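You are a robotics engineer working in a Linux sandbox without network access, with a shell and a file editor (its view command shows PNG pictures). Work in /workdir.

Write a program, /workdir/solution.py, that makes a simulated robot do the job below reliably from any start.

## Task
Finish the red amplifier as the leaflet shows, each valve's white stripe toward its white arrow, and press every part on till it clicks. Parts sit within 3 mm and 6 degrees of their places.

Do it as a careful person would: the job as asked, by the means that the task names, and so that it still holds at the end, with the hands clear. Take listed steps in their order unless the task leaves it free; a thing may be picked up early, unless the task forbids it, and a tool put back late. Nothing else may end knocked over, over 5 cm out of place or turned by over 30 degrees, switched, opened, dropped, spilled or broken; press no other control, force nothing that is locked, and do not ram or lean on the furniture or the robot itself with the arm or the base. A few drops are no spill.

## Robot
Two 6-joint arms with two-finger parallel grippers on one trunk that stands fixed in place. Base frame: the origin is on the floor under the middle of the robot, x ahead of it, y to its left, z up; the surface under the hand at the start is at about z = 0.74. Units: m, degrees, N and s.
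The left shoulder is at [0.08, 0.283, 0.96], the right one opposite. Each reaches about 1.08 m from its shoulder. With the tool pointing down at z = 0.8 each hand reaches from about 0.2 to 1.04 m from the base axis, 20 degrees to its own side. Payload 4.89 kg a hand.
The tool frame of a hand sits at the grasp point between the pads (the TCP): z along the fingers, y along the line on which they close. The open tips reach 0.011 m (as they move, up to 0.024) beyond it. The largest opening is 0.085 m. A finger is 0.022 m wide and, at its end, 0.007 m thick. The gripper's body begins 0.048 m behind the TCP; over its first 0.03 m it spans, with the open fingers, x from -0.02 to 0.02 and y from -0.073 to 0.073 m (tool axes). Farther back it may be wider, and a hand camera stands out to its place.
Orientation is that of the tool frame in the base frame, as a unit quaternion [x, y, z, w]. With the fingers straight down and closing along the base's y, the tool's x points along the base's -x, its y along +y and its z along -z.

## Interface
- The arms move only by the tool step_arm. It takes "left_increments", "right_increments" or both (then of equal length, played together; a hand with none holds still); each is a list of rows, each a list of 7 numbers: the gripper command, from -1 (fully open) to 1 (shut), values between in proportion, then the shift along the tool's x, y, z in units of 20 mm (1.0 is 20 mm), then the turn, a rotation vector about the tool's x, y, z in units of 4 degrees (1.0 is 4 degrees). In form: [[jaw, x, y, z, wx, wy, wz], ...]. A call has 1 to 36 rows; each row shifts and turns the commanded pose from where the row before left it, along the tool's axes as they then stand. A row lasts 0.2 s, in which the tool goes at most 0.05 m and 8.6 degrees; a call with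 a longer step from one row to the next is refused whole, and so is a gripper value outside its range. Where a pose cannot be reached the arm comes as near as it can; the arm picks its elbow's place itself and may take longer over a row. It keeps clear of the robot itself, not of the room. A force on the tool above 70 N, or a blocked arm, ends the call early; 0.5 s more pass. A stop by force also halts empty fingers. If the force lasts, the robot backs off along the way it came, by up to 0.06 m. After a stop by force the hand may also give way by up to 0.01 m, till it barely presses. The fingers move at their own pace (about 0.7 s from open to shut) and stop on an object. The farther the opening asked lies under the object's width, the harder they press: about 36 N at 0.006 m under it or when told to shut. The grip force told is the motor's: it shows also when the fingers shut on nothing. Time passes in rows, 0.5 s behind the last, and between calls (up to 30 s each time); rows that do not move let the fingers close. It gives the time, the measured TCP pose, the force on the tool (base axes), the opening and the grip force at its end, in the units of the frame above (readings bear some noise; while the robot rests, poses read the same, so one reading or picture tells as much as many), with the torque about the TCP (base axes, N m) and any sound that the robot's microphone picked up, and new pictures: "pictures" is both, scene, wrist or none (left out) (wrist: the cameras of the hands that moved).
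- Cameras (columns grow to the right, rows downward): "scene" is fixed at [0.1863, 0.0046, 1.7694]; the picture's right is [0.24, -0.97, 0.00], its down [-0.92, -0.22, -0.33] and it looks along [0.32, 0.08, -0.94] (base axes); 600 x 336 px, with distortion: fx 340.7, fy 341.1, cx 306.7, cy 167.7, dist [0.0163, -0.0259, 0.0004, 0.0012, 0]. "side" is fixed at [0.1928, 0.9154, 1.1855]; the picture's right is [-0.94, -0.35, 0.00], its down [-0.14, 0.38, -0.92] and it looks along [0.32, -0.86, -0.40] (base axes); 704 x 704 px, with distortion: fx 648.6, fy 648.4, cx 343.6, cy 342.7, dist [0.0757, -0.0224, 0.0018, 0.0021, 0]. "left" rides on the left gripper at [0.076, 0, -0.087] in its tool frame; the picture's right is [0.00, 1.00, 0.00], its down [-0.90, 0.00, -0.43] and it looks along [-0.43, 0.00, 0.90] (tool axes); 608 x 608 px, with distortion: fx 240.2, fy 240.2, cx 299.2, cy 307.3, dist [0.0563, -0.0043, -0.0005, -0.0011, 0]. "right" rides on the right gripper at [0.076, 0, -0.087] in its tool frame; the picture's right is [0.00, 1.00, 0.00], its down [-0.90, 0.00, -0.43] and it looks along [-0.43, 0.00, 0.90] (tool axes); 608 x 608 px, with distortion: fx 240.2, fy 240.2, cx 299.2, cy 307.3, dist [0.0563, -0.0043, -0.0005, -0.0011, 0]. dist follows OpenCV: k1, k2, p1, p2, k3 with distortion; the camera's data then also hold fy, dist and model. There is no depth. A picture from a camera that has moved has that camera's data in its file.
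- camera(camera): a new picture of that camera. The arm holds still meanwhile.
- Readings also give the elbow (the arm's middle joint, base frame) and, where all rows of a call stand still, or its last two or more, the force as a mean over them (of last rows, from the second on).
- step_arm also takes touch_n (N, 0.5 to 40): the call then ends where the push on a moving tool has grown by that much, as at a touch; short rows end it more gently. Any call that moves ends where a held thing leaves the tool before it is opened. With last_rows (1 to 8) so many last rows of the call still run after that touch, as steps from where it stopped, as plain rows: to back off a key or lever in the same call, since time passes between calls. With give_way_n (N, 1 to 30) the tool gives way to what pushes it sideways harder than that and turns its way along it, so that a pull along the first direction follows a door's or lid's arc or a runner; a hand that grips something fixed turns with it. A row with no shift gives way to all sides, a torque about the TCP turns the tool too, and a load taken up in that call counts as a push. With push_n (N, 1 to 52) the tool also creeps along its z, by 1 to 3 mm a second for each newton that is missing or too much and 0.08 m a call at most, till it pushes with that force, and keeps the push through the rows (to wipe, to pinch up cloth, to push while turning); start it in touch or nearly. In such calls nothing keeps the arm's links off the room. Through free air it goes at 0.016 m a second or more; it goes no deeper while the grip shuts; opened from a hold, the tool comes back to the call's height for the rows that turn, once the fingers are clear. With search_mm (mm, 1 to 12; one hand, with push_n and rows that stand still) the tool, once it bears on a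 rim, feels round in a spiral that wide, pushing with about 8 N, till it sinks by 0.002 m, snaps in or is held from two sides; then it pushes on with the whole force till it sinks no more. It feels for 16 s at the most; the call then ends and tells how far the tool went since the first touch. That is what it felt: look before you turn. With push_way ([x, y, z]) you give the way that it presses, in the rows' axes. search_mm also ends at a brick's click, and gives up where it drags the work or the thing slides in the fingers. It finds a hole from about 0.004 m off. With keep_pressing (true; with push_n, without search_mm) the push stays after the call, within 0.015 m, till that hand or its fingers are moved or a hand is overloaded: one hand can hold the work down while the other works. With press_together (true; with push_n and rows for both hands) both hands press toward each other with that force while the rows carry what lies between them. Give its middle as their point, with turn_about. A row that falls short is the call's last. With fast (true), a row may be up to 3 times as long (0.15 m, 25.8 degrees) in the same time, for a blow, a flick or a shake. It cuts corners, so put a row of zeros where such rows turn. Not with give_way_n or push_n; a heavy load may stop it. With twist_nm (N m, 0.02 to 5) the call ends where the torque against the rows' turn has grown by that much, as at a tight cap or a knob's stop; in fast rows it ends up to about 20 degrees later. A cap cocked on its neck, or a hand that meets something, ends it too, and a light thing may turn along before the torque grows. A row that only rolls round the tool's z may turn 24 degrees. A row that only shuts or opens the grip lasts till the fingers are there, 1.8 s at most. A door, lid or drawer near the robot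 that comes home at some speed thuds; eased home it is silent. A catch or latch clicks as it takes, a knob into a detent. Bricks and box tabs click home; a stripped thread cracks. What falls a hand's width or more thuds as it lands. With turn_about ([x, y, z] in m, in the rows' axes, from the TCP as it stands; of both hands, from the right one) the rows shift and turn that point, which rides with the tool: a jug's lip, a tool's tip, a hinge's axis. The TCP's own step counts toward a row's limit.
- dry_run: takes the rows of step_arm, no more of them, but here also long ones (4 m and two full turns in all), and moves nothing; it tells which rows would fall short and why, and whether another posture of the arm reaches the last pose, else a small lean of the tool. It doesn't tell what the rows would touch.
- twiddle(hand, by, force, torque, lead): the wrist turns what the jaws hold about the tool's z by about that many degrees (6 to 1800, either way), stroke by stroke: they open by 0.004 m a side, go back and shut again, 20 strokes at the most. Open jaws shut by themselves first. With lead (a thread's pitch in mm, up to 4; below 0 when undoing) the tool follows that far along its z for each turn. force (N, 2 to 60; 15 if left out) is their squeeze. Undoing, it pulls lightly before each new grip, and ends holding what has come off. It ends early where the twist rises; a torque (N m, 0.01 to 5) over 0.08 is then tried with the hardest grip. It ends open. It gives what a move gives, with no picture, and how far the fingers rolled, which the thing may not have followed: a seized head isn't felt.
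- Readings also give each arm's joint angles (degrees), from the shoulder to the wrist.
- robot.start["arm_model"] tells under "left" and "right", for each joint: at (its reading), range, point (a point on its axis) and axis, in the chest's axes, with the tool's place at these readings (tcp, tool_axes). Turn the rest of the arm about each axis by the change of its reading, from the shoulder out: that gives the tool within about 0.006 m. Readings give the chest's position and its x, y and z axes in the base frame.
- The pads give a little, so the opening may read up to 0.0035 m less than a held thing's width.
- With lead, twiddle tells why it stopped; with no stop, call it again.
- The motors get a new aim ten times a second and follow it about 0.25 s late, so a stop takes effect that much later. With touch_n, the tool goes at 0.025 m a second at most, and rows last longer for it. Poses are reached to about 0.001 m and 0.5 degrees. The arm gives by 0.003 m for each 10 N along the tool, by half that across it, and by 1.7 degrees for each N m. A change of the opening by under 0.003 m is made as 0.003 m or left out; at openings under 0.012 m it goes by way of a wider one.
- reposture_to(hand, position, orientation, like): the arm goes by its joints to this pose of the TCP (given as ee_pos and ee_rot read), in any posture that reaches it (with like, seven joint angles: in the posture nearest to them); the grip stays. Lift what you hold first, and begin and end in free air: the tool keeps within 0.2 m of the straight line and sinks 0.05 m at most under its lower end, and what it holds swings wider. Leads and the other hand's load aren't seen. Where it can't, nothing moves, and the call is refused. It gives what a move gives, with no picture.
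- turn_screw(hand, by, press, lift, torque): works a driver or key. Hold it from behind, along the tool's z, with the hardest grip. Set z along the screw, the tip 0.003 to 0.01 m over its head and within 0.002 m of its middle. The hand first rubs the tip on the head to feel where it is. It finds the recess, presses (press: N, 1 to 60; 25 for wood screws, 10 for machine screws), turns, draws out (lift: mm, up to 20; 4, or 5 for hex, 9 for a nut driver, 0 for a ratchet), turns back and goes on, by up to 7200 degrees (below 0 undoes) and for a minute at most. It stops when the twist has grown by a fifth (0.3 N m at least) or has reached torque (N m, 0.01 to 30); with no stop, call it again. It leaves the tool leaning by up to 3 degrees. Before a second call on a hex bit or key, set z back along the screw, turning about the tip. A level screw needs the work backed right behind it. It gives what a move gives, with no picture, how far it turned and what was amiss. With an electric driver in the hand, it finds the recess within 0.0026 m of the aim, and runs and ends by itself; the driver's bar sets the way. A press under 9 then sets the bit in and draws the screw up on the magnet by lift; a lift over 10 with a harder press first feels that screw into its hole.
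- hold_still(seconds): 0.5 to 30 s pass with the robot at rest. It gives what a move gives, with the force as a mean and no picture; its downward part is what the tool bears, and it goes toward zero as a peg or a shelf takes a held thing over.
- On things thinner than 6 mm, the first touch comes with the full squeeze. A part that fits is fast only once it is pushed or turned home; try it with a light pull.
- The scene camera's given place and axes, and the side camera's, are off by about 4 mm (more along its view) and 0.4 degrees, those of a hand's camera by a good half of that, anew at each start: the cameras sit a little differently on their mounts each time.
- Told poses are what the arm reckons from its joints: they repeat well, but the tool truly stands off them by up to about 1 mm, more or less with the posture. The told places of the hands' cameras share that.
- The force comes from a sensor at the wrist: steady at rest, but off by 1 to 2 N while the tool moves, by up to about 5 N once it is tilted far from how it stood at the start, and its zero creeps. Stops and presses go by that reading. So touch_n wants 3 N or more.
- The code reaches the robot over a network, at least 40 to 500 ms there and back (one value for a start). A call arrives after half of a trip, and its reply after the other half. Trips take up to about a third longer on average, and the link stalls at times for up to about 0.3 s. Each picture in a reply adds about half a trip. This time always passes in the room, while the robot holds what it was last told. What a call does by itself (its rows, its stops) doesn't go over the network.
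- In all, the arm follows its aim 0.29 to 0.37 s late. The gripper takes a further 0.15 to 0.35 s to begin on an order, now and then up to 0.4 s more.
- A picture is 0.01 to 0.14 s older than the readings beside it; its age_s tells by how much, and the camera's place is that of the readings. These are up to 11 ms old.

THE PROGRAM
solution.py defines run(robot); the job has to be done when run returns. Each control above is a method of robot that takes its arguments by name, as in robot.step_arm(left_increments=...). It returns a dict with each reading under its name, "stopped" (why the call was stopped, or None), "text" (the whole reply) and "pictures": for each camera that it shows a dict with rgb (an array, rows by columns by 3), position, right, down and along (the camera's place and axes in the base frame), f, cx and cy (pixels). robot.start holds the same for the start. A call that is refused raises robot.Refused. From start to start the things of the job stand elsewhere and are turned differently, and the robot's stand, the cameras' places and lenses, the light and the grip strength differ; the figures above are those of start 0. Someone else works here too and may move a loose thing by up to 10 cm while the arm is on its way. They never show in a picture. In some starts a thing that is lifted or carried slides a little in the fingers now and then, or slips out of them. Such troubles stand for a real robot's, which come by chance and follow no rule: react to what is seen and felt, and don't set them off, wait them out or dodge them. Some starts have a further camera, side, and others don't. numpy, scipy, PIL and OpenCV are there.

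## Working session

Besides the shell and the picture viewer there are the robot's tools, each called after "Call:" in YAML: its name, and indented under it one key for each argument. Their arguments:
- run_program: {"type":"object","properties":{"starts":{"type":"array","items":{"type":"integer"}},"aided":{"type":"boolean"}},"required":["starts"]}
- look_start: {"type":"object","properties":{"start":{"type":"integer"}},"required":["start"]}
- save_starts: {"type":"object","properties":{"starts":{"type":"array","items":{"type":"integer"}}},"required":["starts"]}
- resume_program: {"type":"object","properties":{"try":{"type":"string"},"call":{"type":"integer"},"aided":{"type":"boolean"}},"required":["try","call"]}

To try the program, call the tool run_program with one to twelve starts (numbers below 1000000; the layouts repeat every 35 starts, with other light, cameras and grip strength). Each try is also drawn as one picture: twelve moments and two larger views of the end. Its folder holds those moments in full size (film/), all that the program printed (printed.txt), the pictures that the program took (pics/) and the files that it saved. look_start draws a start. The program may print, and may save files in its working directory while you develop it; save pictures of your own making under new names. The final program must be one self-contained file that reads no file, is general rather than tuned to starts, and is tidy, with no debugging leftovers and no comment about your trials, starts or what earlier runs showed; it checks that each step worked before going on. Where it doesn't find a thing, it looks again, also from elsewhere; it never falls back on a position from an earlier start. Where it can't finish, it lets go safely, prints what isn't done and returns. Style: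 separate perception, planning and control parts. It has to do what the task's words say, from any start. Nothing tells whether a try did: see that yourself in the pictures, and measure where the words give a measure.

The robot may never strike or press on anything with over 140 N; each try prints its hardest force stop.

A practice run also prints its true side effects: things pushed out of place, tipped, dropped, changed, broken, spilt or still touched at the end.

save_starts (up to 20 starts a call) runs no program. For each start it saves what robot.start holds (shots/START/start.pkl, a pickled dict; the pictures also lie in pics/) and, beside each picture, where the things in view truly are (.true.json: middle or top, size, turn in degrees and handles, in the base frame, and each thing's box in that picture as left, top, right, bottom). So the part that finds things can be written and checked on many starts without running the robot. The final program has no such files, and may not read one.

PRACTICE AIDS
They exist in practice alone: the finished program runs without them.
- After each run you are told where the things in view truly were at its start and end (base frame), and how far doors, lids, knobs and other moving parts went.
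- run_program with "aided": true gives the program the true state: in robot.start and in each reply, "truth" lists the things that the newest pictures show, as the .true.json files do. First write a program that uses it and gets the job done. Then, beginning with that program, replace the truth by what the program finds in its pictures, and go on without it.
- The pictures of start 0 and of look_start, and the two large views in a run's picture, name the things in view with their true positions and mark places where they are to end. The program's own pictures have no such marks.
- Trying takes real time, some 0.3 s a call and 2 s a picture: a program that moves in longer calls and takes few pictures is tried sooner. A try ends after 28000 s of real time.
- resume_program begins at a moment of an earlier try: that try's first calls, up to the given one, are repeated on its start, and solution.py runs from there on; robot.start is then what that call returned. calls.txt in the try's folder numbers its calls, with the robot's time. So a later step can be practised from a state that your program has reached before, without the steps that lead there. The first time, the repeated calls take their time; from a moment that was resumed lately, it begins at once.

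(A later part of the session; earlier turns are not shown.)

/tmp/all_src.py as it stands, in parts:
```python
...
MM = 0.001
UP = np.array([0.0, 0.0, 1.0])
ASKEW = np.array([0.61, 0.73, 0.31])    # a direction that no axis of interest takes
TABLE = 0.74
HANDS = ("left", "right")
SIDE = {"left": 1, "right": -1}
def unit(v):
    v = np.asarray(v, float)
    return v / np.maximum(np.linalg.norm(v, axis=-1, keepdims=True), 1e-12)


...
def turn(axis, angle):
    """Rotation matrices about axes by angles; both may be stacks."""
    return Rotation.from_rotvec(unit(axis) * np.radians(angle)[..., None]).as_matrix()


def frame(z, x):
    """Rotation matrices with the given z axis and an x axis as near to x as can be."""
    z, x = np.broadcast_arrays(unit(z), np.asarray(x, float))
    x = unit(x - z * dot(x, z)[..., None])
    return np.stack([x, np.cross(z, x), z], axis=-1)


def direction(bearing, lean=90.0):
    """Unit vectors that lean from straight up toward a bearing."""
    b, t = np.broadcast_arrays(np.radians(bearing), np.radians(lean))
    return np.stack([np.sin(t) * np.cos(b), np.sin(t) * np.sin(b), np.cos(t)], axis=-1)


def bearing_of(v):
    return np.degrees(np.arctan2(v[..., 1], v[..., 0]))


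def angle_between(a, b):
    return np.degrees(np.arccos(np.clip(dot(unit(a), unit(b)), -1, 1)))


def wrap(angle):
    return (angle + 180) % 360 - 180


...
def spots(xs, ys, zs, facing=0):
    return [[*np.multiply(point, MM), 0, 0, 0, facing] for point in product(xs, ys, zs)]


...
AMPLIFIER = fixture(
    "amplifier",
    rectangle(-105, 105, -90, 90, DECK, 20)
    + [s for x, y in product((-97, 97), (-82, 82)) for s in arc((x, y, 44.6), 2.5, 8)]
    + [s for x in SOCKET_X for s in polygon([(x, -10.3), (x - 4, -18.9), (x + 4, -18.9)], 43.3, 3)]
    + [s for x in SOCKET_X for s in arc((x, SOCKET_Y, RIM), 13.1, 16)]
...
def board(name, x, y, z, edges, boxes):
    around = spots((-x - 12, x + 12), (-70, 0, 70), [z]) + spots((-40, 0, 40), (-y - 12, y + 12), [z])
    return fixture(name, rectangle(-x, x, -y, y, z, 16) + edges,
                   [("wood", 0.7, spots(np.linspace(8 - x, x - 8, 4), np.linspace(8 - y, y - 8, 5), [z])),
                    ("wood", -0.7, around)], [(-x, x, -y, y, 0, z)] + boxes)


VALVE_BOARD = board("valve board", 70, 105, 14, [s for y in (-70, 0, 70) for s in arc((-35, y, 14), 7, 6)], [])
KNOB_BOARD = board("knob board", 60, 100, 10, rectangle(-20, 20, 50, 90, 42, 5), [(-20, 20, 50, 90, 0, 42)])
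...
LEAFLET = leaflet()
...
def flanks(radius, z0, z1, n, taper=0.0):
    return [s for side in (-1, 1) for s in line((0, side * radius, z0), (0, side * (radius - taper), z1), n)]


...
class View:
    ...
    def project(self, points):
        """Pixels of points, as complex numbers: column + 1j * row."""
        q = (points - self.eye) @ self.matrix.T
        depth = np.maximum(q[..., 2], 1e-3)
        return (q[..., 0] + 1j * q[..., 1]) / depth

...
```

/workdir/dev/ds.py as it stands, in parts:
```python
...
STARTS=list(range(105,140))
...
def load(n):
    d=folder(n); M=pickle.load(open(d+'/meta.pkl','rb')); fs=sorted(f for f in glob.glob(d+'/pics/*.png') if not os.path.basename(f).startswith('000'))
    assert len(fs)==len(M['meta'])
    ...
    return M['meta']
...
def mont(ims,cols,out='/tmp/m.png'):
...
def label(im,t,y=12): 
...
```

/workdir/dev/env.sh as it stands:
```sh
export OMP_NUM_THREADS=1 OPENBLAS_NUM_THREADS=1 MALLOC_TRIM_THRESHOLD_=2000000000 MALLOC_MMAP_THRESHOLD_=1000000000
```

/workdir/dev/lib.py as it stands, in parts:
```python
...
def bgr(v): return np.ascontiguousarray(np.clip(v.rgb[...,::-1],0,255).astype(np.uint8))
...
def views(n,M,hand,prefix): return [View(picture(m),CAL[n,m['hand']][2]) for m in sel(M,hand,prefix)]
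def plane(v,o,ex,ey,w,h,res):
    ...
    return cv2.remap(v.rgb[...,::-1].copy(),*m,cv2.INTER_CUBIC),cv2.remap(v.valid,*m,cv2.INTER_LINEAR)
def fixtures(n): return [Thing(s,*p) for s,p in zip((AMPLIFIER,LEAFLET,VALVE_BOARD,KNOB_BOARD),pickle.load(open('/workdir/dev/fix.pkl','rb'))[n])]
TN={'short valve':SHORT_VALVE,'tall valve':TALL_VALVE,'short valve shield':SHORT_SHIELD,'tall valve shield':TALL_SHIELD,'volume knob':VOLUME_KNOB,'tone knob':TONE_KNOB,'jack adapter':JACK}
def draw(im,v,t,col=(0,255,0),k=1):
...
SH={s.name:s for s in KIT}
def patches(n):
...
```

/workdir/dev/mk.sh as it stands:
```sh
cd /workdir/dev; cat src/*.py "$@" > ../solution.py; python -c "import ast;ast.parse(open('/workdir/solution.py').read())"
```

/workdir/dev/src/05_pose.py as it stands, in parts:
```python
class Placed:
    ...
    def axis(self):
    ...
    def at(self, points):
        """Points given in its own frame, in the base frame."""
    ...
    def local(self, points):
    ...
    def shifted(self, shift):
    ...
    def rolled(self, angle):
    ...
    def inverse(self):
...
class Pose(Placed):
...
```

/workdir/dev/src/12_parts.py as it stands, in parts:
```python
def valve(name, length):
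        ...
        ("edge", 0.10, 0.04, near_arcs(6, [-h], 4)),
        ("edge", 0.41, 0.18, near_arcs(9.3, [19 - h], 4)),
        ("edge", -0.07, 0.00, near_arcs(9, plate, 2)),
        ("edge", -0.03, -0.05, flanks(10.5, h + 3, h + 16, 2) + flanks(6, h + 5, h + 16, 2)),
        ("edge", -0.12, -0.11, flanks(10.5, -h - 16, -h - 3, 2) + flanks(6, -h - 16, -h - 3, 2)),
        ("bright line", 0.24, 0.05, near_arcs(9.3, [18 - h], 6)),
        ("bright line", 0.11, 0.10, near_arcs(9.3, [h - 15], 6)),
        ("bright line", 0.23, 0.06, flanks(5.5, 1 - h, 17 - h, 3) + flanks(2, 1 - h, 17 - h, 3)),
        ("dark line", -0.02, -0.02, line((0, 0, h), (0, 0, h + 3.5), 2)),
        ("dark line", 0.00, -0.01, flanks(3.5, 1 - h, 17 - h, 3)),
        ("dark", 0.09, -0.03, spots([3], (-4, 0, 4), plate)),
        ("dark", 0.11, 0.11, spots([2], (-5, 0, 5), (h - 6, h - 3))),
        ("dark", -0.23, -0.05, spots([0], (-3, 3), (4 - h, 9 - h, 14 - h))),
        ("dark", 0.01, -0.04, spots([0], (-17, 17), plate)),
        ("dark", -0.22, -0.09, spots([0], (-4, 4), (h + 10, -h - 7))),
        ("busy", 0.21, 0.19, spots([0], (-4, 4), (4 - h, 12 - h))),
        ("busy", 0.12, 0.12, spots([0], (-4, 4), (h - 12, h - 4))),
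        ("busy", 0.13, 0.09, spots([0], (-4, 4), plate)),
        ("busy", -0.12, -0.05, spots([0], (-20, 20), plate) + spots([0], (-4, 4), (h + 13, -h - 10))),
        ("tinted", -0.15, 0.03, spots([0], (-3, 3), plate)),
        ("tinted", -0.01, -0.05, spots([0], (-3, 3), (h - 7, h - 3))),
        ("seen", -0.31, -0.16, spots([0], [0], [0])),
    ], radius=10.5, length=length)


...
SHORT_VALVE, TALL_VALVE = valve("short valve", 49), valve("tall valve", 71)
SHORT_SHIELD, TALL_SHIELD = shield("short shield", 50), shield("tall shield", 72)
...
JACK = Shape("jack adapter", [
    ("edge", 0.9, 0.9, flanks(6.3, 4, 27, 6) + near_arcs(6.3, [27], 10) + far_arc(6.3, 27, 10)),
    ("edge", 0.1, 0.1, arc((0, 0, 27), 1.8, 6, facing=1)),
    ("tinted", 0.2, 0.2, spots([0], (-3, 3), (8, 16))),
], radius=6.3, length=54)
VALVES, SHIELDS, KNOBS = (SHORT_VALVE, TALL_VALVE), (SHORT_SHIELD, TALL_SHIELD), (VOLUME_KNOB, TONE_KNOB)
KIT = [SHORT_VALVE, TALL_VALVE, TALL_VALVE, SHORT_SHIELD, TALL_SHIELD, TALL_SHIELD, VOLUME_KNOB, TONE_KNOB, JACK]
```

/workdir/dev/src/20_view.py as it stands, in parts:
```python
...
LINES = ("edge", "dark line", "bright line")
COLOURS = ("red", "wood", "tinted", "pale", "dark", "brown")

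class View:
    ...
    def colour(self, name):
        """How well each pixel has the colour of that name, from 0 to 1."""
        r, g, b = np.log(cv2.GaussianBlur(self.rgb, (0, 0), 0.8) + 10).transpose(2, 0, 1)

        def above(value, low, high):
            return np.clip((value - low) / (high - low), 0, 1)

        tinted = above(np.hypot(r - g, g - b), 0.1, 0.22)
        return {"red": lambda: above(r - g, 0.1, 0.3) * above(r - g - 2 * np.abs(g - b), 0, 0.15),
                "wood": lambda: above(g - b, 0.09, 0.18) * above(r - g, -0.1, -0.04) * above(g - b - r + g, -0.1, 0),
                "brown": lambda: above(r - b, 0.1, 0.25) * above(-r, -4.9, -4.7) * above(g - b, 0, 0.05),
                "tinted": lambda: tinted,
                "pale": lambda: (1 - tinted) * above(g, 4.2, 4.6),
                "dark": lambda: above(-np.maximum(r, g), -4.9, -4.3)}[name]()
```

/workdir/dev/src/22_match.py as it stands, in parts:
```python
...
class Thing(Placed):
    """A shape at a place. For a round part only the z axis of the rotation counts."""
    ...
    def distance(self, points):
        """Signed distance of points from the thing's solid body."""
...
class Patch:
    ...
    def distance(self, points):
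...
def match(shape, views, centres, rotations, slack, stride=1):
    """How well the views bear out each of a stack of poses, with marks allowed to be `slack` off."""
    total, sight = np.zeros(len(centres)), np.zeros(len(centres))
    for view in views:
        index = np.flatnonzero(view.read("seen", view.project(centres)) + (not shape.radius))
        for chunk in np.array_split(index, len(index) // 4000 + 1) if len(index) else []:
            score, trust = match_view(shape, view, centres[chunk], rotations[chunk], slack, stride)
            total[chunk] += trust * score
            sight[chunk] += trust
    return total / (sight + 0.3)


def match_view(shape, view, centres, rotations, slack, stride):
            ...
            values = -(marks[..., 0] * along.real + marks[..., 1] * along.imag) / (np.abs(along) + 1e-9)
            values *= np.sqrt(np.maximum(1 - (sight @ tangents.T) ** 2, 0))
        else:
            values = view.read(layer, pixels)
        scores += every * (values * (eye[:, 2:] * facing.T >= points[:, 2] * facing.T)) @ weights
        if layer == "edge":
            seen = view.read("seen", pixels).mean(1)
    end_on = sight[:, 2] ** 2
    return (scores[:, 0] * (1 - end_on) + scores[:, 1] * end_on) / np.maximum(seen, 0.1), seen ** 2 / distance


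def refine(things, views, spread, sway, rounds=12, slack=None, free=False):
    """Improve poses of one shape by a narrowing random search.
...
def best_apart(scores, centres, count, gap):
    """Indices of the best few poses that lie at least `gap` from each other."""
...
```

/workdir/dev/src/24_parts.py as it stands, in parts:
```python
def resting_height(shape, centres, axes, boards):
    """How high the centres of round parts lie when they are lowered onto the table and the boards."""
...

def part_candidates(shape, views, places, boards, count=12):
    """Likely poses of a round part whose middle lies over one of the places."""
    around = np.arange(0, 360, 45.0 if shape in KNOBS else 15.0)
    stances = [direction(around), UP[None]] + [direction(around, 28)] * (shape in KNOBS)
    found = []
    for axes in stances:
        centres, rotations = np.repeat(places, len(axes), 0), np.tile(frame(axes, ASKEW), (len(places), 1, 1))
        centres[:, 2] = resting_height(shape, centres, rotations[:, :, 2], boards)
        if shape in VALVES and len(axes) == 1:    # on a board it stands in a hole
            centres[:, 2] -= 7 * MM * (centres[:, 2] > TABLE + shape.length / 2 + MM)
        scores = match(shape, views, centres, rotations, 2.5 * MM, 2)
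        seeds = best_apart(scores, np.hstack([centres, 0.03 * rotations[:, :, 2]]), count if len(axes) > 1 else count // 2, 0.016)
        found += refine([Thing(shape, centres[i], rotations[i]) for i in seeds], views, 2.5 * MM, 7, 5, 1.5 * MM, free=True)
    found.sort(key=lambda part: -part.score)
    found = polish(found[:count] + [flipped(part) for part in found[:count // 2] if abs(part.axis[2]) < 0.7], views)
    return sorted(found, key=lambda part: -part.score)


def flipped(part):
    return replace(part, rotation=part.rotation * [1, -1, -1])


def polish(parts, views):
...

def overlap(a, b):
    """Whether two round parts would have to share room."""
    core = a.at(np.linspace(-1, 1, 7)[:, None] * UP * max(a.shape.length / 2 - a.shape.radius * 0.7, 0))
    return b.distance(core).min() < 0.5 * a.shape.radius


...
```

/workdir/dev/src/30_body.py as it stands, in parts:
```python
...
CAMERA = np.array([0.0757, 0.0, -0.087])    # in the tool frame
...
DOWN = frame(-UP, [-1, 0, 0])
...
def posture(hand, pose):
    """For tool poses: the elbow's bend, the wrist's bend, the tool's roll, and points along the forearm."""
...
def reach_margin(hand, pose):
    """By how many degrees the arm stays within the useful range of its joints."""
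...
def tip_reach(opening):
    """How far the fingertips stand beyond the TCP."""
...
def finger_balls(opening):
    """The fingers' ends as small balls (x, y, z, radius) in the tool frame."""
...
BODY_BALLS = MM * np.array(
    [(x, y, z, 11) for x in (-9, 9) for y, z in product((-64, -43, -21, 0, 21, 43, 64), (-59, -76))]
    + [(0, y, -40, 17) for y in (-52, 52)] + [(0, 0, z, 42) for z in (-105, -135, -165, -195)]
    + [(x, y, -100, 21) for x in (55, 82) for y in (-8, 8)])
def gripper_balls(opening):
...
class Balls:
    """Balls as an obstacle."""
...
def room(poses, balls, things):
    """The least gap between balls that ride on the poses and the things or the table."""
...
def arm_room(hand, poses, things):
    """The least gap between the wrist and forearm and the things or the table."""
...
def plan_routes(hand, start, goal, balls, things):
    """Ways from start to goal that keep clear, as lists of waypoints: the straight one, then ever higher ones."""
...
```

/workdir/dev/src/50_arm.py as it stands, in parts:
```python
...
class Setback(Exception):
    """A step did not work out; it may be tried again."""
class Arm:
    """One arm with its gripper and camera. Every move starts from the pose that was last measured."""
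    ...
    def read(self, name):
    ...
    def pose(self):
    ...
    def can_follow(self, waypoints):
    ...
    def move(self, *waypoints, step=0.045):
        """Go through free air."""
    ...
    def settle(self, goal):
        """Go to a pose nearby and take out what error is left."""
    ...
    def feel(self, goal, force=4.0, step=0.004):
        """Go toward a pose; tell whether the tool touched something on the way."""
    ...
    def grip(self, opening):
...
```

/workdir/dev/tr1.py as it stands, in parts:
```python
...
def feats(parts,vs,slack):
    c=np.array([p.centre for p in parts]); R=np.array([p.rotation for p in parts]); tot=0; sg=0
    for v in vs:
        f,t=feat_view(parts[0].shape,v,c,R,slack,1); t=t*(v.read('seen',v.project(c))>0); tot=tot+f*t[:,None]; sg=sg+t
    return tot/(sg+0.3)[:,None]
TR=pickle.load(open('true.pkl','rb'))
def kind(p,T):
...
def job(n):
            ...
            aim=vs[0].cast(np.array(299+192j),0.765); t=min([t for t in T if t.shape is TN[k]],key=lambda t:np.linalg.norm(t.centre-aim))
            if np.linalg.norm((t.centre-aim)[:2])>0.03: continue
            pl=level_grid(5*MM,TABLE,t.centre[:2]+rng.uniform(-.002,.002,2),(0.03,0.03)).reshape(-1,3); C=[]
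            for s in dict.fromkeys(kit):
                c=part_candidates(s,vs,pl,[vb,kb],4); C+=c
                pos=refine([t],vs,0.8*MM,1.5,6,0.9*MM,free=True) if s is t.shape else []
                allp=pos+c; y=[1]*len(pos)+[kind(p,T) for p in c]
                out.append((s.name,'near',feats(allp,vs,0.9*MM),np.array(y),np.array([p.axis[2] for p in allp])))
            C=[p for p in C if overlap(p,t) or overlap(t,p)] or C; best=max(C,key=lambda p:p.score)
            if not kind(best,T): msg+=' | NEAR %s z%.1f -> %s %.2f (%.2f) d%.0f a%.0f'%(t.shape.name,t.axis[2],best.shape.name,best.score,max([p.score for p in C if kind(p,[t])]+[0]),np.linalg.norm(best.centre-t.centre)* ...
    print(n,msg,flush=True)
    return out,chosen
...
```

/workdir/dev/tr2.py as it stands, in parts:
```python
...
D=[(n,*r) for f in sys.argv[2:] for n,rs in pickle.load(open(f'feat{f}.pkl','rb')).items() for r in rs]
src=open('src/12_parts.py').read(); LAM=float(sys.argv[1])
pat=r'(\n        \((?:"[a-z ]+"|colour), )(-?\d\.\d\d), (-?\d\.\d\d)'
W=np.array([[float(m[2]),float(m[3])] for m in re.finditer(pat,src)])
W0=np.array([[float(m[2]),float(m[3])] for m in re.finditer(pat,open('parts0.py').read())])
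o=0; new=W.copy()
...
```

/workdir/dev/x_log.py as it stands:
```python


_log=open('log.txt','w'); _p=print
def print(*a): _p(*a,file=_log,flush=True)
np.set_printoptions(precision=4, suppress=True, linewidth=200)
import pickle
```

```bash
cd /workdir/dev; while pgrep -f tr1.py >/dev/null; do sleep 5; done; tail -n +9 tr1.log | cut -c1-250;  python tr2.py 50 0 1
```

```text
113  [0.27/0.42] [0.57/0.22]
114  | tall valve z-0.1 true 0.38 cand 0.38 [0.34/0.52] [0.29/0.27]
115  [0.33/0.29] [0.66/0.00]
116  [0.45/0.50] [0.48/0.00]
118  | short shield z-0.0 true 0.35 cand 0.33 | tall shield z0.0 true 0.44 cand 0.27 [0.20/0.50] [0.58/0.29]
117  [0.31/0.50] [0.29/0.00]
120  [0.42/0.43] [0.48/0.00]
119  [0.32/0.49] [0.52/0.17]
122  [0.46/0.33] [0.55/0.14]
121  | short valve z0.1 true 0.43 cand 0.43 [0.35/0.54] [0.52/0.17]
123  [0.52/0.19] | NEAR tall shield z0.3 -> tall shield 0.51 (0.00) d7 a10 [0.50/0.24]
124  | short valve z-0.1 true 0.05 cand 0.00 [0.05/0.41] [0.54/0.59]
126  [0.46/0.45] [0.55/0.29]
125  | tall valve z0.0 true 0.49 cand 0.49 [0.45/0.55] [0.44/0.17]
127  [0.37/0.32] [0.50/0.06]
128  [0.25/0.33] [0.36/0.06]
129  | short valve z-0.0 true 0.39 cand 0.39 | tall valve z-0.0 true 0.34 cand 0.34 | short shield z-0.0 true 0.18 cand 0.18 [0.18/0.47] [0.52/0.00]
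130  | tall valve z-0.1 true 0.26 cand 0.26 [0.26/0.49] | NEAR short valve z-0.0 -> short shield 0.73 (0.57) d20 a100 [0.46/0.28]
131  | tall shield z-0.3 true 0.56 cand 0.30 [0.42/0.31] [0.48/0.11]
132  | short valve z-0.0 true 0.60 cand 0.60 | tall valve z0.0 true 0.30 cand 0.31 [0.30/0.64] | NEAR tall valve z0.0 -> tall shield 0.22 (0.00) d13 a177 [0.35/0.18]
133  [0.48/0.27] [0.50/0.00]
134  | tall valve z-0.0 true 0.48 cand 0.47 | short shield z0.0 true 0.20 cand 0.22 [0.20/0.29] [0.46/0.00]
135  | short valve z0.0 true 0.27 cand 0.00 [0.27/0.39] [0.46/0.32]
136  [0.38/0.44] [0.53/0.00]
137  [0.43/0.37] | NEAR short shield z-0.0 -> tall valve 0.61 (0.39) d16 a47 [0.44/0.00]
138  | short valve z0.0 true 0.35 cand 0.36 | tall shield z-0.2 true 0.36 cand 0.29 [0.35/0.38] | NEAR tall shield z-0.2 -> short valve 0.46 (0.45) d38 a60 | tone knob z0.8 true 0.42 cand 0.42 [0.42/0.55]
139  [0.27/0.17] | NEAR tall valve z0.0 -> tall valve 0.63 (0.00) d31 a97 [0.51/0.00]
valve old pos 972 [0.02 0.24 0.31 0.57] neg 6347 [0.03 0.28 0.42 0.75] overlap 0.080
valve cv pos 972 [-0.01  0.2   0.27  0.53] neg 6347 [-0.02  0.21  0.33  0.5 ] overlap 0.060
valve fit pos 972 [0.01 0.23 0.29 0.54] neg 6347 [-0.03  0.21  0.32  0.49] overlap 0.047
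shield old pos 1184 [0.14 0.21 0.29 0.54] neg 6529 [0.05 0.26 0.34 0.73] overlap 0.070
shield cv pos 1184 [0.12 0.15 0.27 0.54] neg 6529 [-0.01  0.23  0.3   0.66] overlap 0.072
shield fit pos 1184 [0.13 0.17 0.28 0.56] neg 6529 [-0.02  0.22  0.3   0.67] overlap 0.061
knob old pos 1154 [0.05 0.29 0.37 0.55] neg 2070 [0.08 0.3  0.4  0.59] overlap 0.055
knob cv pos 1154 [0.02 0.26 0.35 0.57] neg 2070 [0.07 0.29 0.39 0.53] overlap 0.063
knob fit pos 1154 [0.05 0.29 0.37 0.57] neg 2070 [0.06 0.29 0.38 0.53] overlap 0.055
```

```bash
cd /workdir/dev; cat > t12.py <<'E'
from lib import *
import sys
C=pickle.load(open('coarse.pkl','rb')); TR=pickle.load(open('true.pkl','rb'))
ims=[]
for n in map(int,sys.argv[1:]):
    M=load(n); vs=views(n,M,'left','mid'); T=[Thing(SH[p['name']],p['centre'],p['R']) for p in TR[n]][:6]
    P=[Thing(SH[nm],c,R,s) for nm,c,R,s in C[n]][:6]
    for p in P+T:
        if any(q.shape is p.shape and np.linalg.norm(q.centre-p.centre)<0.007 and q.axis@p.axis>0.9 for q in (T if p in P else P)): continue
        v=max(vs,key=lambda v:v.read('seen',v.project(p.at(UP*np.array([[-.6],[0],[.6]])*p.shape.length))).sum()-np.linalg.norm(v.eye-p.centre))
        im=cv2.resize(bgr(v),None,fx=2,fy=2,interpolation=cv2.INTER_CUBIC); draw(im,v,p,(0,0,255) if p in P else (0,255,0),2); q=v.project(p.centre)*2
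        ims.append(label(cv2.getRectSubPix(im,(200,200),(q.real,q.imag)),'%d %s %.2f'%(n,p.shape.name,p.score)))
mont(ims,8)
E
python t12.py 106 108 110 114 118 121 124 125 129 130 132 134 135 138
```

```text
(no output)
```

View /tmp/m.png

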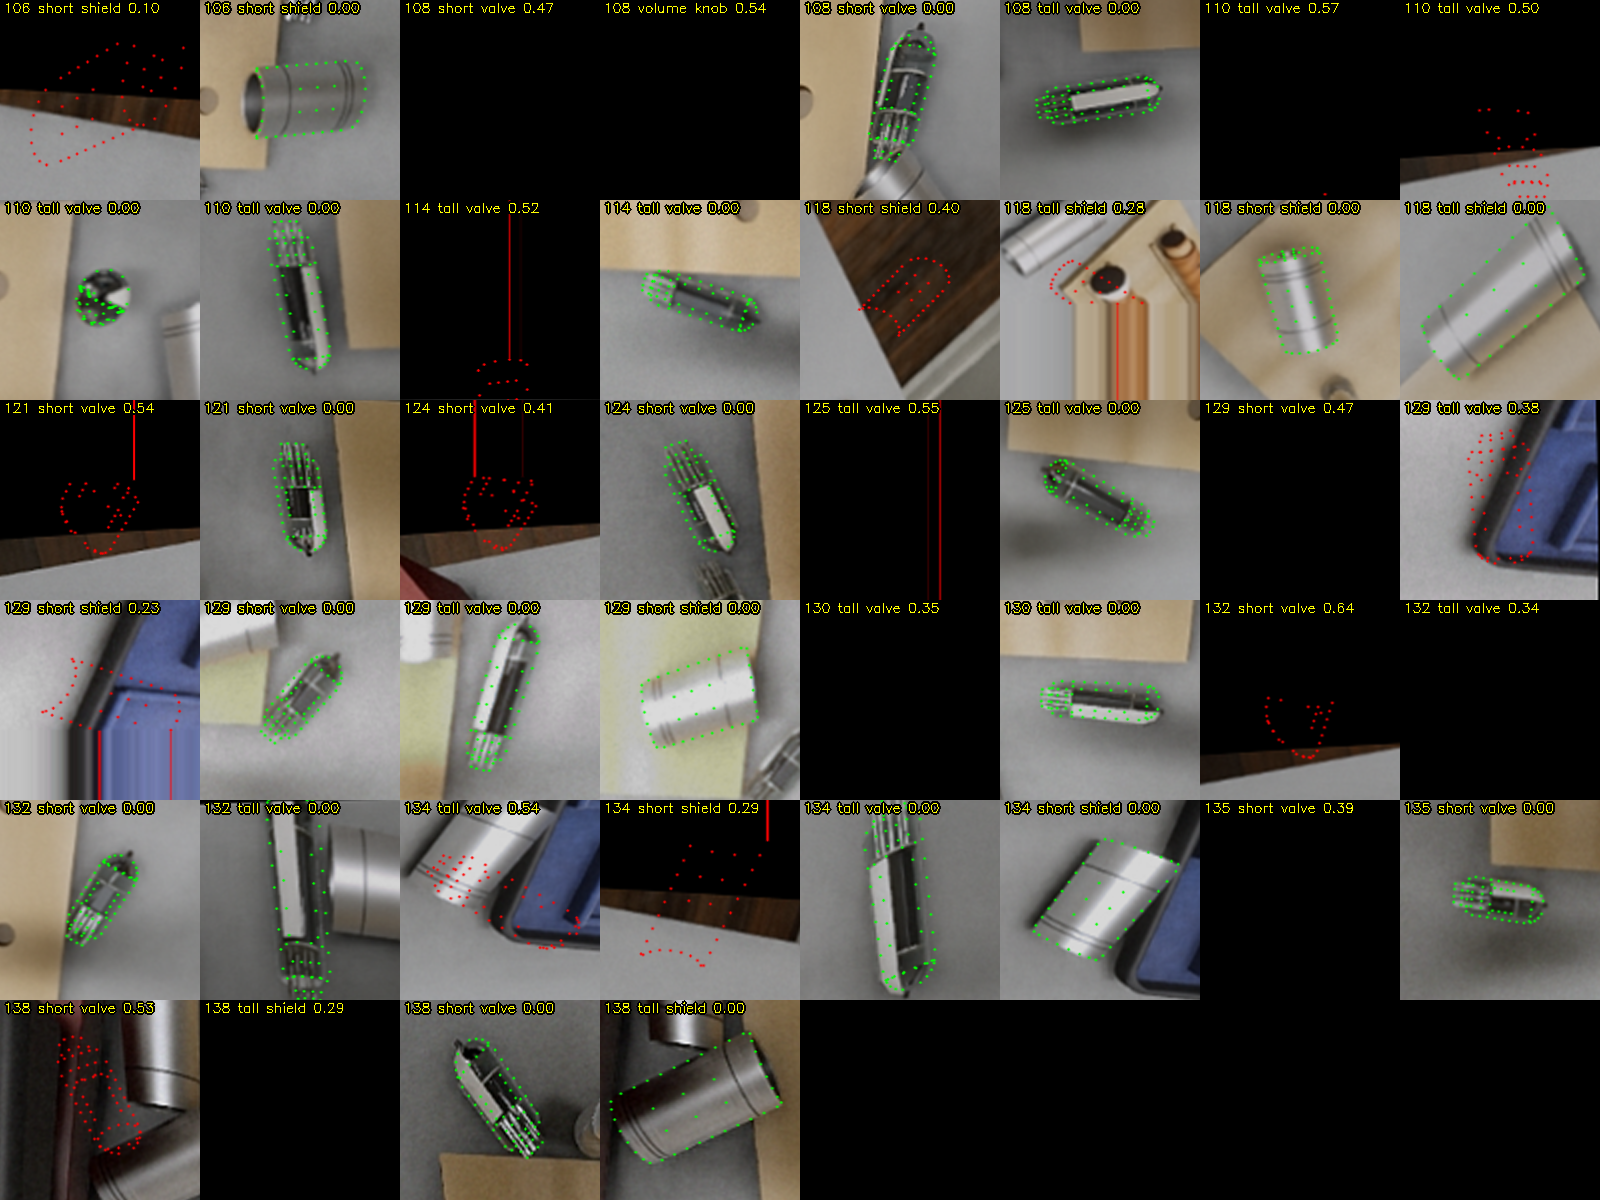

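```bash
cd /workdir/dev; python tr2.py 50 0 1 >/dev/null; cp parts_new.py src/12_parts.py; python - <<'E'
s=open('src/22_match.py').read()
s=s.replace('''    return (scores[:, 0] * (1 - end_on) + scores[:, 1] * end_on) / np.maximum(seen, 0.1), seen ** 2 / distance''','''    trust = np.maximum(2.5 * seen - 1.5, 0) if shape.radius else seen    # a part counts only where most of it shows
    return (scores[:, 0] * (1 - end_on) + scores[:, 1] * end_on) / np.maximum(seen, 0.1), trust ** 2 / distance''')
s=s.replace("return total / (sight + 0.3)","return total / (sight + (0.6 if shape.radius else 0.3))")
open('src/22_match.py','w').write(s)
for f in('src/12_parts.py','parts0.py'):
    s=open(f).read().replace('spots([0], [0], [0])),\n    ], radius=10.5','spots([0], [0], (-h, -h / 3, h / 3, h))),\n    ], radius=10.5').replace('spots([0], [0], [0])),\n    ], radius=16','spots([0], (-14, 14), (-h, 0, h))),\n    ], radius=16').replace('spots([0], [0], [0])),\n    ], radius=radius','spots((-radius, radius), (-radius, radius), [0])),\n    ], radius=radius')
    s=s.replace('''        ("dark line", ''','''        ("edge", 0.00, 0.00, flanks(3.5, 19 - h, h - 8, 4)),
        ("dark line", ''',1)
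    s=s.replace('''        ("busy", ''','''        ("white", 0.00, 0.00, spots([9], (-6, -2, 2, 6), np.linspace(22 - h, h - 8, 3))),
        ("white", 0.00, 0.00, spots([0], (-17, 17), plate) + spots([0], (-4, 4), (h + 10, -h - 7))),
        ("busy", ''',1)
    open(f,'w').write(s)
s=open('src/20_view.py').read()
s=s.replace('"dark", "brown")','"dark", "white", "brown")').replace('''                "brown": lambda''','''                "white": lambda: (1 - tinted) * above(g - cv2.blur(g, (41, 41)), 0.1, 0.35),
                "brown": lambda''')
open('src/20_view.py','w').write(s)

s=open('src/24_parts.py').read()
a=s.index('def part_candidates('); b=s.index('def flipped(')
s=s[:a]+'''def stances(shape, places, boards):
    """The poses in which a round part may rest over the places: lying or propped, upright, and tilted."""
    around = np.arange(0, 360, 45.0 if shape in KNOBS else 15.0)
    ways = [(around, (90, 74, 106) if shape in SHIELDS else [90]), ([0], [0])] + [(around, [30])] * (shape in KNOBS)
    for bearings, leans in ways:
        centres = np.repeat(places, len(bearings), 0)
        axes = np.array([direction(np.tile(bearings, len(places)), lean) for lean in leans])
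        heights = np.array([resting_height(shape, centres, leaning, boards) for leaning in axes])
        centres[:, 2] = heights.min(0)
        if leans == [0]:
            centres[:, 2] = upright_height(shape, centres[:, 2] - shape.length / 2)
        yield centres, frame(axes[heights.argmin(0), np.arange(len(centres))], ASKEW)


def upright_height(shape, ground):
    """How high an upright part's centre is over ground of a height: valves and the jack stand in holes."""
    if shape is JACK:
        return ground * 0 + TABLE + 39 * MM
    return ground + shape.length / 2 - 7 * MM * (shape in VALVES) * (ground > TABLE + MM)


def part_candidates(shape, views, places, boards, count=12):
    """Likely poses of a round part whose middle lies over one of the places."""
    found = []
    for centres, rotations in stances(shape, places, boards):
        scores = match(shape, views, centres, rotations, 2.5 * MM, 2)
        seeds = best_apart(scores, np.hstack([centres, 0.03 * rotations[:, :, 2]]), count, 0.016)
        found += refine([Thing(shape, centres[i], rotations[i]) for i in seeds], views, 2.5 * MM, 7, 5, 1.5 * MM, free=True)
    found.sort(key=lambda part: -part.score)
    return polish(found[:count] + [flipped(part) for part in found[:count // 2] if abs(part.axis[2]) < 0.7], views)


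'''+s[b:]
s=s.replace('''def overlap(''','''def at_rest(part, views, boards):
    """The part laid level or stood upright on the table or a board, if the views allow that."""
    grounds = TABLE + np.array([0] + [board.shape.boxes[0, 2, 1] for board in boards if board.distance(part.centre) < 0.045])
    if abs(part.axis[2]) < 0.2:
        axis, heights = unit(part.axis * [1, 1, 0]), grounds + part.shape.radius
    elif abs(part.axis[2]) > 0.96:
        axis, heights = UP * np.sign(part.axis[2]), upright_height(part.shape, grounds)
    else:
        return part
    seeds = [Thing(part.shape, np.append(part.centre[:2], height), frame(axis, ASKEW)) for height in heights]
    rested = max(refine(seeds, views, 1.2 * MM, 2, 8, 0.9 * MM), key=lambda seed: seed.score)
    return replace(rested, score=max(rested.score, part.score)) if rested.score > 0.75 * part.score else part


def overlap(''')
open('src/24_parts.py','w').write(s)
s=open('tr1.py').read().replace("return tot/(sg+0.3)","return tot/(sg+0.6)")
s=s.replace("C=[p for p in C if overlap(p,t) or overlap(t,p)] or C;","C=[p for p in C if (overlap(p,t) or overlap(t,p)) and not any(kind(p,[u]) for u in T if u is not t)] or C;")
open('tr1.py','w').write(s)
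E
cat > t17.py <<'E'
# re-derive true poses with the present model
from lib import *
from multiprocessing import Pool
TR=pickle.load(open('true.pkl','rb'))
def job(n):
    M=load(n); out=TR[n]; a,l,vb,kb=fixtures(n); V={}; cl=[]
    for p in out:
        s=SH[p['name']]; T=p['T']; k=p['k']; hand='left' if s in VALVES+SHIELDS else 'right'
        if k not in V: V={k:views(n,M,hand,'close|'+k+'|')}
        vs=V[k]; c=np.array(T['centre']); ax=p['R'][:,2]; ax=direction(bearing_of(ax),T['tilt'] if T['tilt']>2 else 0)
        if s is JACK: c[2]=0.779
        seeds=[Thing(s,c,frame(ax,ASKEW))]
        if abs(T['tilt']-90)<8: seeds.append(flipped(seeds[0]))
        r=refine(seeds,vs,0.7*MM,3,8,0.9*MM)
        if len(r)>1 and r[1].score>r[0].score-0.08 and s not in KNOBS: print(n,s.name,'%.2f flipped %.2f'%(r[0].score,r[1].score),flush=True)
        b=max(r,key=lambda t:t.score); p['centre'],p['R']=b.centre,b.rotation
    return out
cv2.setNumThreads(1)
pickle.dump(dict(zip(STARTS,Pool(2).map(job,STARTS,1))),open('true.pkl','wb'))
E
. ./env.sh; cp true.pkl true0.pkl; time python t17.py; nohup python tr1.py 2 > tr2.log 2>&1 &
```

```text
105 tall shield 0.00 flipped 0.02
real	1m55.572s
user	3m31.290s
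sys	0m2.455s
```

```bash
cd /workdir/dev; cat > src/32_grasp.py <<'E'
@dataclass
class Grasp:
    pose: Pose
    opening: float
    merit: float
    firm: bool    # deep enough to carry the part


def top_grip(shape):
    """How far down from its head a part is best gripped, and how far at the least."""
    best, least = {SHORT_VALVE: (23, 18), TALL_VALVE: (32, 20), SHORT_SHIELD: (22, 14), TALL_SHIELD: (30, 14),
                   JACK: (16, 11)}.get(shape, (13, 8))
    return best * MM, least * MM


def tool_on(shape, spin, pitch, along, depth):
    """Tool poses in a round part's frame. Pitch 0 comes from the head, 90 from the side that spin names.

    The fingers' middle line meets the part's axis at `along`, and their tips end `depth` past that point.
    """
    z, y = -direction(spin, pitch), direction(np.add(spin, 90))
    centre = np.multiply.outer(along, UP) + z * np.asarray(depth - tip_reach(2 * shape.radius))[..., None]
    return Pose(centre, frame(z, np.cross(y, z)))


def grasp_choices(part):
    """Rows of (spin, pitch, along, depth, worth) for tool_on: from the end that is up, or else from the side."""
    shape = part.shape
    h, (best, least) = shape.length / 2, top_grip(shape)
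    if abs(part.axis[2]) > 0.65:
        if part.axis[2] < 0:
            best, least = np.clip(shape.length - least - 2 * MM, 7 * MM, 0.03), 7 * MM
        return np.array([(spin, 90 - 90 * np.sign(part.axis[2]), h * np.sign(part.axis[2]), depth, 6 * depth / best)
                         for spin in range(0, 180, 15) for depth in np.linspace(least, best, 4)])
    rows, foot = [], -h + 7 * MM * (shape in VALVES)
    for spin, pitch, depth in product((0, 10, -10, 18, -18, 25, -25, 31, -31), (90, 72, 108, 125),
                                      np.array([9, 7, 5, 3, 1, 0]) * MM):
        sine, slant = np.sin(np.radians(pitch)), abs(np.tan(np.radians(pitch - 90)))
        ahead = 11 * MM / sine + slant * (depth if pitch > 90 else shape.radius + 8 * MM)    # of the pad, headward
        for free in np.linspace(least, min(best + 0.012, shape.length - 9 * MM), 5) + 2 * MM:
            along = h - free - ahead
            touch = min(along + 11 * MM / sine, h) - max(along - 11 * MM / sine, foot)
            if touch > min(12 * MM, 0.35 * shape.length):
                rows.append((spin, pitch, along, depth, 0.8 * min(depth / MM, 6) + 2 * min(free / best, 1)
                             + 0.1 * touch / MM - 0.03 * abs(pitch - 90) - 0.02 * abs(spin)))
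    return np.array(rows)


def plan_grasps(hand, part, fixtures, parts):
    """Grasps of a part that keep clear of everything else, the best first."""
    spin, pitch, along, depth, worth = np.tile(grasp_choices(part), (2, 1)).T
    poses = Pose(part.centre, frame(part.axis, UP + MM * ASKEW)) @ tool_on(part.shape, spin, pitch, along, depth)
    poses = poses.rolled(np.repeat([0.0, 180.0], len(spin) // 2))
    fixtures, parts = ([thing for thing in things if thing is not part and thing.distance(part.centre) < span]
                       for things, span in ((fixtures, 0.5), (parts, 0.12)))
    reach = np.minimum(reach_margin(hand, poses), reach_margin(hand, poses.ahead(-0.1)))
    body = np.minimum(room(poses, BODY_BALLS, fixtures + parts) - 2 * MM, arm_room(hand, poses, fixtures))
    worth += 0.1 * np.minimum(reach, 15) - 0.02 * angle_between(poses.axis, -UP) + 0.5 * poses.rotation[:, :, 0] @ part.axis
    index = np.flatnonzero((reach > 0) & (body > 0))
    poses, width, grasps = poses[index], 2 * part.shape.radius, []

    def finger_room(opening, back):
        balls, way = finger_balls(opening), poses.ahead(-back)
        near = [thing for thing in fixtures if thing.distance(part.centre) < 0.12]
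        return np.minimum(room(way, balls, near), room(way, balls, parts) + 0.7 * MM)

    shut = np.minimum(finger_room(width, 0), body[index])
    for play in np.array([16, 10, 6]) * MM:
        gap = np.min([shut] + [finger_room(width + play, back) for back in (0, 0.012, 0.03)], axis=0)
        merit = worth[index] + 1.5 * np.minimum(gap / MM, 2) + 0.3 * np.minimum(gap / MM, 6) + 0.15 * play / MM
        grasps += [Grasp(poses[i], width + play, merit[i], depth[index[i]] > 2.5 * MM) for i in np.flatnonzero(gap > 0.2 * MM)]
    return sorted(grasps, key=lambda grasp: -grasp.merit)


def is_upright(held):
    """Whether a part sits in the fingers as it is to be fitted: along the tool, head in."""
    return held.axis[2] < -0.9


def plan_top_grasp(held):
    """How the other hand takes over a held part: from the head, closing across the holder's fingers.

    It is given in the holder's tool frame, as its two turns.
    """
    shape = held.shape
    part = Pose(held.centre, frame(held.axis, np.cross([0, 1, 0], held.axis)))
    fingers = finger_balls(2 * shape.radius)
    points = part.local(fingers[:, :3])
    near = np.abs(points[:, 0]) < shape.radius + 0.02
    depth = min(top_grip(shape)[0], shape.length / 2 - np.max(points[near, 2] + fingers[near, 3]) - 2 * MM)
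    return [part @ tool_on(shape, spin, 0, shape.length / 2, depth) for spin in (90, -90)], depth


def meeting_places(top_hand):
    """Poses in free air for a part on which both hands work, the handiest first.

    Its head leans toward the hand that is to grip it there, and its x axis points to the other hand.
    """
    side = SIDE[top_hand]
    for lean, swing, z, x, y in product((45, 25, 65, 90), (0, 25, -25), (0.96, 1.04), (0.48, 0.4, 0.58), (0, 0.1, -0.1)):
        yield Pose(np.array([x, y, z]), turn(UP, swing) @ frame(direction(90 * side, lean), [0, -side, 0.01]))


def viewing_pose(target, toward, distance, bearing):
    """The tool pose whose camera sees a target from a direction, in the middle of its clear field."""
    rotation = frame(-np.asarray(toward), bearing)
    return Pose(target + unit(toward) * distance - rotation @ CAMERA, rotation)


E
cat > x2.py <<'E'
def run(robot):
    A={h:Arm(robot,h) for h in HANDS}
    am=[t for t in robot.camera(camera='scene')['truth'] if t['name']=='headphone amplifier']
    def park(a): a.move(Pose(np.r_[a.pose.centre[:2],1.05],a.pose.rotation),Pose(np.array([0.42,0.48*SIDE[a.hand],1.08]),DOWN))
    for a in A.values(): park(a)
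    T=[t for t in robot.camera(camera='scene')['truth'] if t['name']=='headphone amplifier'][0]
    n=min(DATA,key=lambda n:np.linalg.norm(np.array(DATA[n][0][0][0])[:2]-T['centre'][:2])+abs(wrap(bearing_of(np.array(DATA[n][0][0][1])[:,0])-T['yaw']))*0.002); print('layout',n)
    F=[Thing(s,np.array(c),np.array(R)) for s,(c,R) in zip((AMPLIFIER,LEAFLET,VALVE_BOARD,KNOB_BOARD),DATA[n][0])]
    SH={s.name:s for s in KIT}; P=[Thing(SH[k],np.array(c),np.array(R)) for k,c,R in DATA[n][1]]
    def travel(a,goal,extra=()):
        for route in plan_routes(a.hand,a.pose,goal,a.balls,F+P+list(extra)):
            if a.can_follow(route): a.move(*route); return
        raise Setback('no route')
    shots=[]
    for part in list(P[:8]):
        g,t=(A['left'],A['right']) if part.shape not in KNOBS else (A['right'],A['left'])
        G=plan_grasps(g.hand,part,F,P)
        if not G: print(part.shape.name,'no grasp'); continue
        G=G[0]; print(part.shape.name,'merit %.1f open %.3f'%(G.merit,G.opening),G.firm,G.pose.axis)
        if not G.firm or is_upright(G.pose.inverse()@part): continue
        try:
            g.grip(G.opening); travel(g,G.pose.ahead(-0.06)); g.settle(G.pose.ahead(-0.025))
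            hit=g.feel(G.pose,5); print('  hit',hit,(G.pose.inverse()@g.pose).centre*1000); g.grip(0); print('  width',g.width)
            g.held=g.pose.inverse()@part; P.remove(part); g.move(g.pose.shifted(UP*0.04))
            tops,depth=plan_top_grasp(g.held); inpart=Pose(g.held.centre,frame(g.held.axis,-UP+MM*ASKEW))
            for place in meeting_places(t.hand):
                gp=place@inpart.inverse(); tp=max((gp@x for x in tops),key=lambda p:reach_margin(t.hand,p)-50*p.rotation[0,0])
                vp=viewing_pose(place.centre,place.rotation[:,0],0.13,place.axis)
                if min(reach_margin(g.hand,gp),reach_margin(t.hand,tp),reach_margin(g.hand,vp))>3 and min(room(p,gripper_balls(0.06),F) for p in(gp,tp,vp))>0.03: break
            print('  place',place.centre,place.axis,'depth',depth,'gap',room(tp,gripper_balls(2*part.shape.radius+0.02),[Balls(gp,gripper_balls(g.width))]))
            travel(g,gp); g.settle(gp); t.grip(2*part.shape.radius+0.02); travel(t,tp.ahead(-0.07),[Balls(gp,g.balls)]); t.settle(tp.ahead(-depth-0.01))
            hit=t.feel(tp,5); print('  hit',hit,(tp.inverse()@t.pose).centre*1000); t.grip(0); print('  width',t.width,t.read('ft_force'))
            t.held=t.pose.inverse()@(g.pose@g.held); g.held=None; g.grip(0.06); g.move(g.pose.ahead(-0.06)); g.grip(0.085)
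            g.move(Pose(vp.centre,g.pose.rotation).ahead(-0.03)); g.move(vp); base=t.pose; q=posture(t.hand,base)[2]
            for k in sorted((wrap(q+90*i) for i in range(4))):
                t.move(base.rolled(-SIDE[t.hand]*(np.clip(k,-172,172)-q)))
                pic=robot.camera(camera=g.hand)['pictures'][g.hand]; own=robot.camera(camera=t.hand)['pictures'][t.hand] if k<-90 else None
                shots.append(dict(name=part.shape.name,pic=dict(pic),own=own and dict(own),tool=(t.pose.centre,t.pose.rotation),held=(t.held.centre,t.held.rotation),hand=t.hand))
            park(g); spot=Pose(np.array([0.3+0.05*len(shots)/4,-0.36 if t.hand=='right' else 0.42,TABLE+part.shape.length/2+t.held.centre[2]]),DOWN)
            travel(t,spot.ahead(-0.05)); t.feel(spot.ahead(0.003),5); t.grip(0.05); t.held=None; t.move(t.pose.ahead(-0.08)); park(t)
        except Setback as e: print('  SETBACK',e); break
    pickle.dump(shots,open('shots.pkl','wb'))
E
python - <<'E'
import pickle,numpy as np
F=pickle.load(open('/workdir/dev/fix.pkl','rb')); T=pickle.load(open('/workdir/dev/true.pkl','rb'))
D={n:([(c.round(5).tolist(),R.round(6).tolist()) for c,R in F[n]],[(p['name'],p['centre'].round(5).tolist(),p['R'].round(6).tolist()) for p in T[n]]) for n in F}
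open('/workdir/dev/x_data.py','w').write('DATA='+repr(D)+'\n')
E
cat > t18.py <<'E'
from lib import *
TR=pickle.load(open('true.pkl','rb'))
for n in STARTS:
    F=fixtures(n)+patches(n)[1:]; P=[Thing(SH[p['name']],p['centre'],p['R']) for p in TR[n]]; o=[]; t=time.time()
    for p in list(P):
        G=plan_grasps('left' if p.shape in VALVES+SHIELDS else 'right',p,F,P); P.remove(p)
        o.append('%s%s:%s'%(p.shape.name[0],p.shape.name.split()[1][0],'%4.1f%s'%(G[0].merit,' ' if G[0].firm else '*') if G else 'NONE '))
    print(n,*o,'%.0fs'%(time.time()-t))
E
. ./env.sh; python t18.py; sh mk.sh x_log.py x_data.py x2.py
```

```text
105 sv:10.0* tv:12.9  tv:12.9  ss:13.6  ts:NONE  ts:18.2  vk:14.4  tk:11.1  ja:14.7  13s
106 sv:NONE  tv:10.7* tv: 8.6* ss:17.6  ts:17.3  ts:17.7  vk:14.4  tk:NONE  ja:14.7  11s
107 sv:12.7  tv:10.5* tv:14.7  ss:16.2  ts:18.2  ts:18.2  vk:13.3  tk:12.4  ja:14.7  8s
108 sv: 8.5* tv:17.3  tv: 7.2* ss:17.6  ts:18.2  ts:17.9  vk:14.4  tk:10.7  ja:14.7  15s
109 sv:14.7  tv: 9.8* tv: 8.8* ss:17.2  ts:18.2  ts:18.2  vk:14.3  tk:14.4  ja:14.7  12s
110 sv:15.0  tv:14.6  tv:12.5* ss:18.2  ts:18.2  ts:15.9  vk:13.7  tk:14.4  ja:14.7  9s
111 sv:14.7  tv: 5.3* tv:NONE  ss:17.3  ts:17.9  ts:18.2  vk:NONE  tk:13.9  ja:14.7  9s
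112 sv:12.3  tv:14.8  tv:13.1  ss:18.2  ts:18.2  ts:18.2  vk:14.4  tk:13.4  ja:14.7  15s
113 sv:NONE  tv:14.7  tv:14.3  ss:17.3  ts:17.4  ts:18.2  vk:14.2  tk:13.7  ja:14.7  8s
114 sv: 7.3* tv:NONE  tv: 9.5* ss:17.9  ts:18.2  ts:18.2  vk:NONE  tk:13.6  ja:14.7  15s
115 sv:14.7  tv:14.3  tv:16.5  ss:18.2  ts:17.2  ts:18.2  vk:13.0  tk:13.3  ja:14.7  14s
116 sv:14.7  tv:14.1  tv: 9.1* ss:18.2  ts:17.3  ts:14.7  vk:NONE  tk:NONE  ja:14.5  9s
117 sv:14.0  tv:15.3  tv:11.3* ss:17.3  ts:16.7  ts:18.2  vk:13.9  tk:14.4  ja:14.7  9s
118 sv:14.7  tv:14.7  tv:14.7  ss:18.2  ts:18.2  ts:18.2  vk:14.4  tk:14.4  ja:14.7  5s
119 sv: 9.1* tv:14.7  tv:10.3  ss:17.2  ts:16.6  ts:18.2  vk:14.4  tk:14.4  ja:14.7  13s
120 sv: 9.5* tv:11.7  tv:14.8  ss:18.2  ts:18.2  ts:18.2  vk:14.4  tk:13.8  ja:14.7  14s
121 sv: 9.4* tv:16.0  tv:14.7  ss:17.5  ts:18.2  ts:18.2  vk:14.4  tk:13.5  ja:14.7  17s
122 sv: 8.6* tv:14.7  tv:13.9  ss:18.2  ts:18.2  ts:18.2  vk:NONE  tk:14.4  ja:14.7  16s
123 sv:16.9  tv:NONE  tv:NONE  ss:18.2  ts:17.2  ts:18.2  vk:13.7  tk:NONE  ja:14.7  11s
124 sv:16.2  tv:14.4  tv:12.1* ss:15.3  ts:17.9  ts:17.3  vk:13.9  tk:16.1  ja:14.7  24s
125 sv:12.2  tv:16.0  tv:14.9  ss:17.8  ts:18.0  ts:18.2  vk:12.8  tk:15.8  ja:14.7  13s
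126 sv: 8.9* tv:14.4  tv: 9.5* ss:17.9  ts:18.2  ts:18.2  vk:14.4  tk:16.1  ja:14.7  15s
127 sv:12.0  tv:14.7  tv:11.2* ss:17.2  ts:18.2  ts:17.5  vk:14.4  tk:13.4  ja:14.7  10s
128 sv:13.9  tv: 7.4* tv:14.7  ss:11.6* ts:18.2  ts:18.2  vk:14.0  tk:NONE  ja:14.7  14s
129 sv: 8.9* tv:16.1  tv:13.7  ss:18.2  ts:18.2  ts:16.9  vk:14.1  tk:14.4  ja:14.7  14s
130 sv:NONE  tv:14.8  tv:17.0  ss:13.6  ts:18.2  ts:18.2  vk:14.4  tk:14.4  ja:14.7  16s
131 sv:15.5  tv: 8.5* tv:14.7  ss:10.9  ts:17.2  ts:17.7  vk:14.0  tk:16.1  ja:14.7  9s
132 sv: 8.5* tv:14.7  tv:12.4* ss:14.7  ts:17.1  ts:18.2  vk:14.4  tk:13.9  ja:14.7  12s
133 sv:14.3  tv:13.6  tv:14.7  ss:16.6  ts:17.3  ts:16.9  vk:NONE  tk:13.8  ja:14.7  13s
134 sv: 8.6* tv:13.6  tv:14.7  ss: 9.5  ts:17.0  ts:17.9  vk:13.3  tk:NONE  ja:14.7  10s
135 sv:12.0* tv:14.7  tv:13.5  ss:12.7  ts:18.2  ts:18.2  vk:14.4  tk:15.4  ja:14.7  9s
136 sv:15.1  tv: 4.6* tv:NONE  ss:17.7  ts:18.1  ts:17.7  vk:14.4  tk:11.0  ja:14.7  21s
137 sv: 9.3* tv:13.9  tv:11.6* ss:NONE  ts:14.9  ts:16.7  vk:NONE  tk:14.3  ja:14.7  12s
138 sv:NONE  tv:10.0  tv:13.7  ss:18.2  ts:14.8  ts:NONE  vk:13.5  tk:13.8  ja:14.7  6s
139 sv:16.9  tv:NONE  tv:14.2  ss:18.2  ts:17.7  ts:18.2  vk:13.5  tk:14.4  ja:14.7  8s
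```

```bash
cd /workdir/dev; cat > t19.py <<'E'
from lib import *
import sys
TR=pickle.load(open('true.pkl','rb')); ims=[]
for a in sys.argv[1:]:
    n,i=map(int,a.split(':')); M=load(n); p=TR[n][i]; t=Thing(SH[p['name']],p['centre'],p['R'])
    vs=views(n,M,None,'close|'+p['k']+'|')+views(n,M,'left','mid'); v=max(vs,key=lambda v:v.read('seen',v.project(t.centre+0.04*direction(np.arange(0,360,45.)))).sum()-10*np.linalg.norm(v.eye-t.centre))
    im,_=plane(v,t.centre,np.array([0,-1,0]),np.array([1,0,0]),0.15,0.15,0.0006); im=np.clip(im,0,255).astype('u1'); cv2.circle(im,(125,125),2,(0,0,255),-1)
    ims.append(label(im,'%s %s %.2f %.2f'%(a,p['name'][:8],*t.centre[:2])))
mont(ims,6)
E
python t19.py 105:4 106:0 106:7 111:2 111:6 113:0 114:1 114:6 116:6 116:7 122:6 123:1 123:2 123:7 128:7 130:0 133:6 134:7 136:2 137:3 137:6 138:0 138:5 139:1
```

```text
(no output)
```

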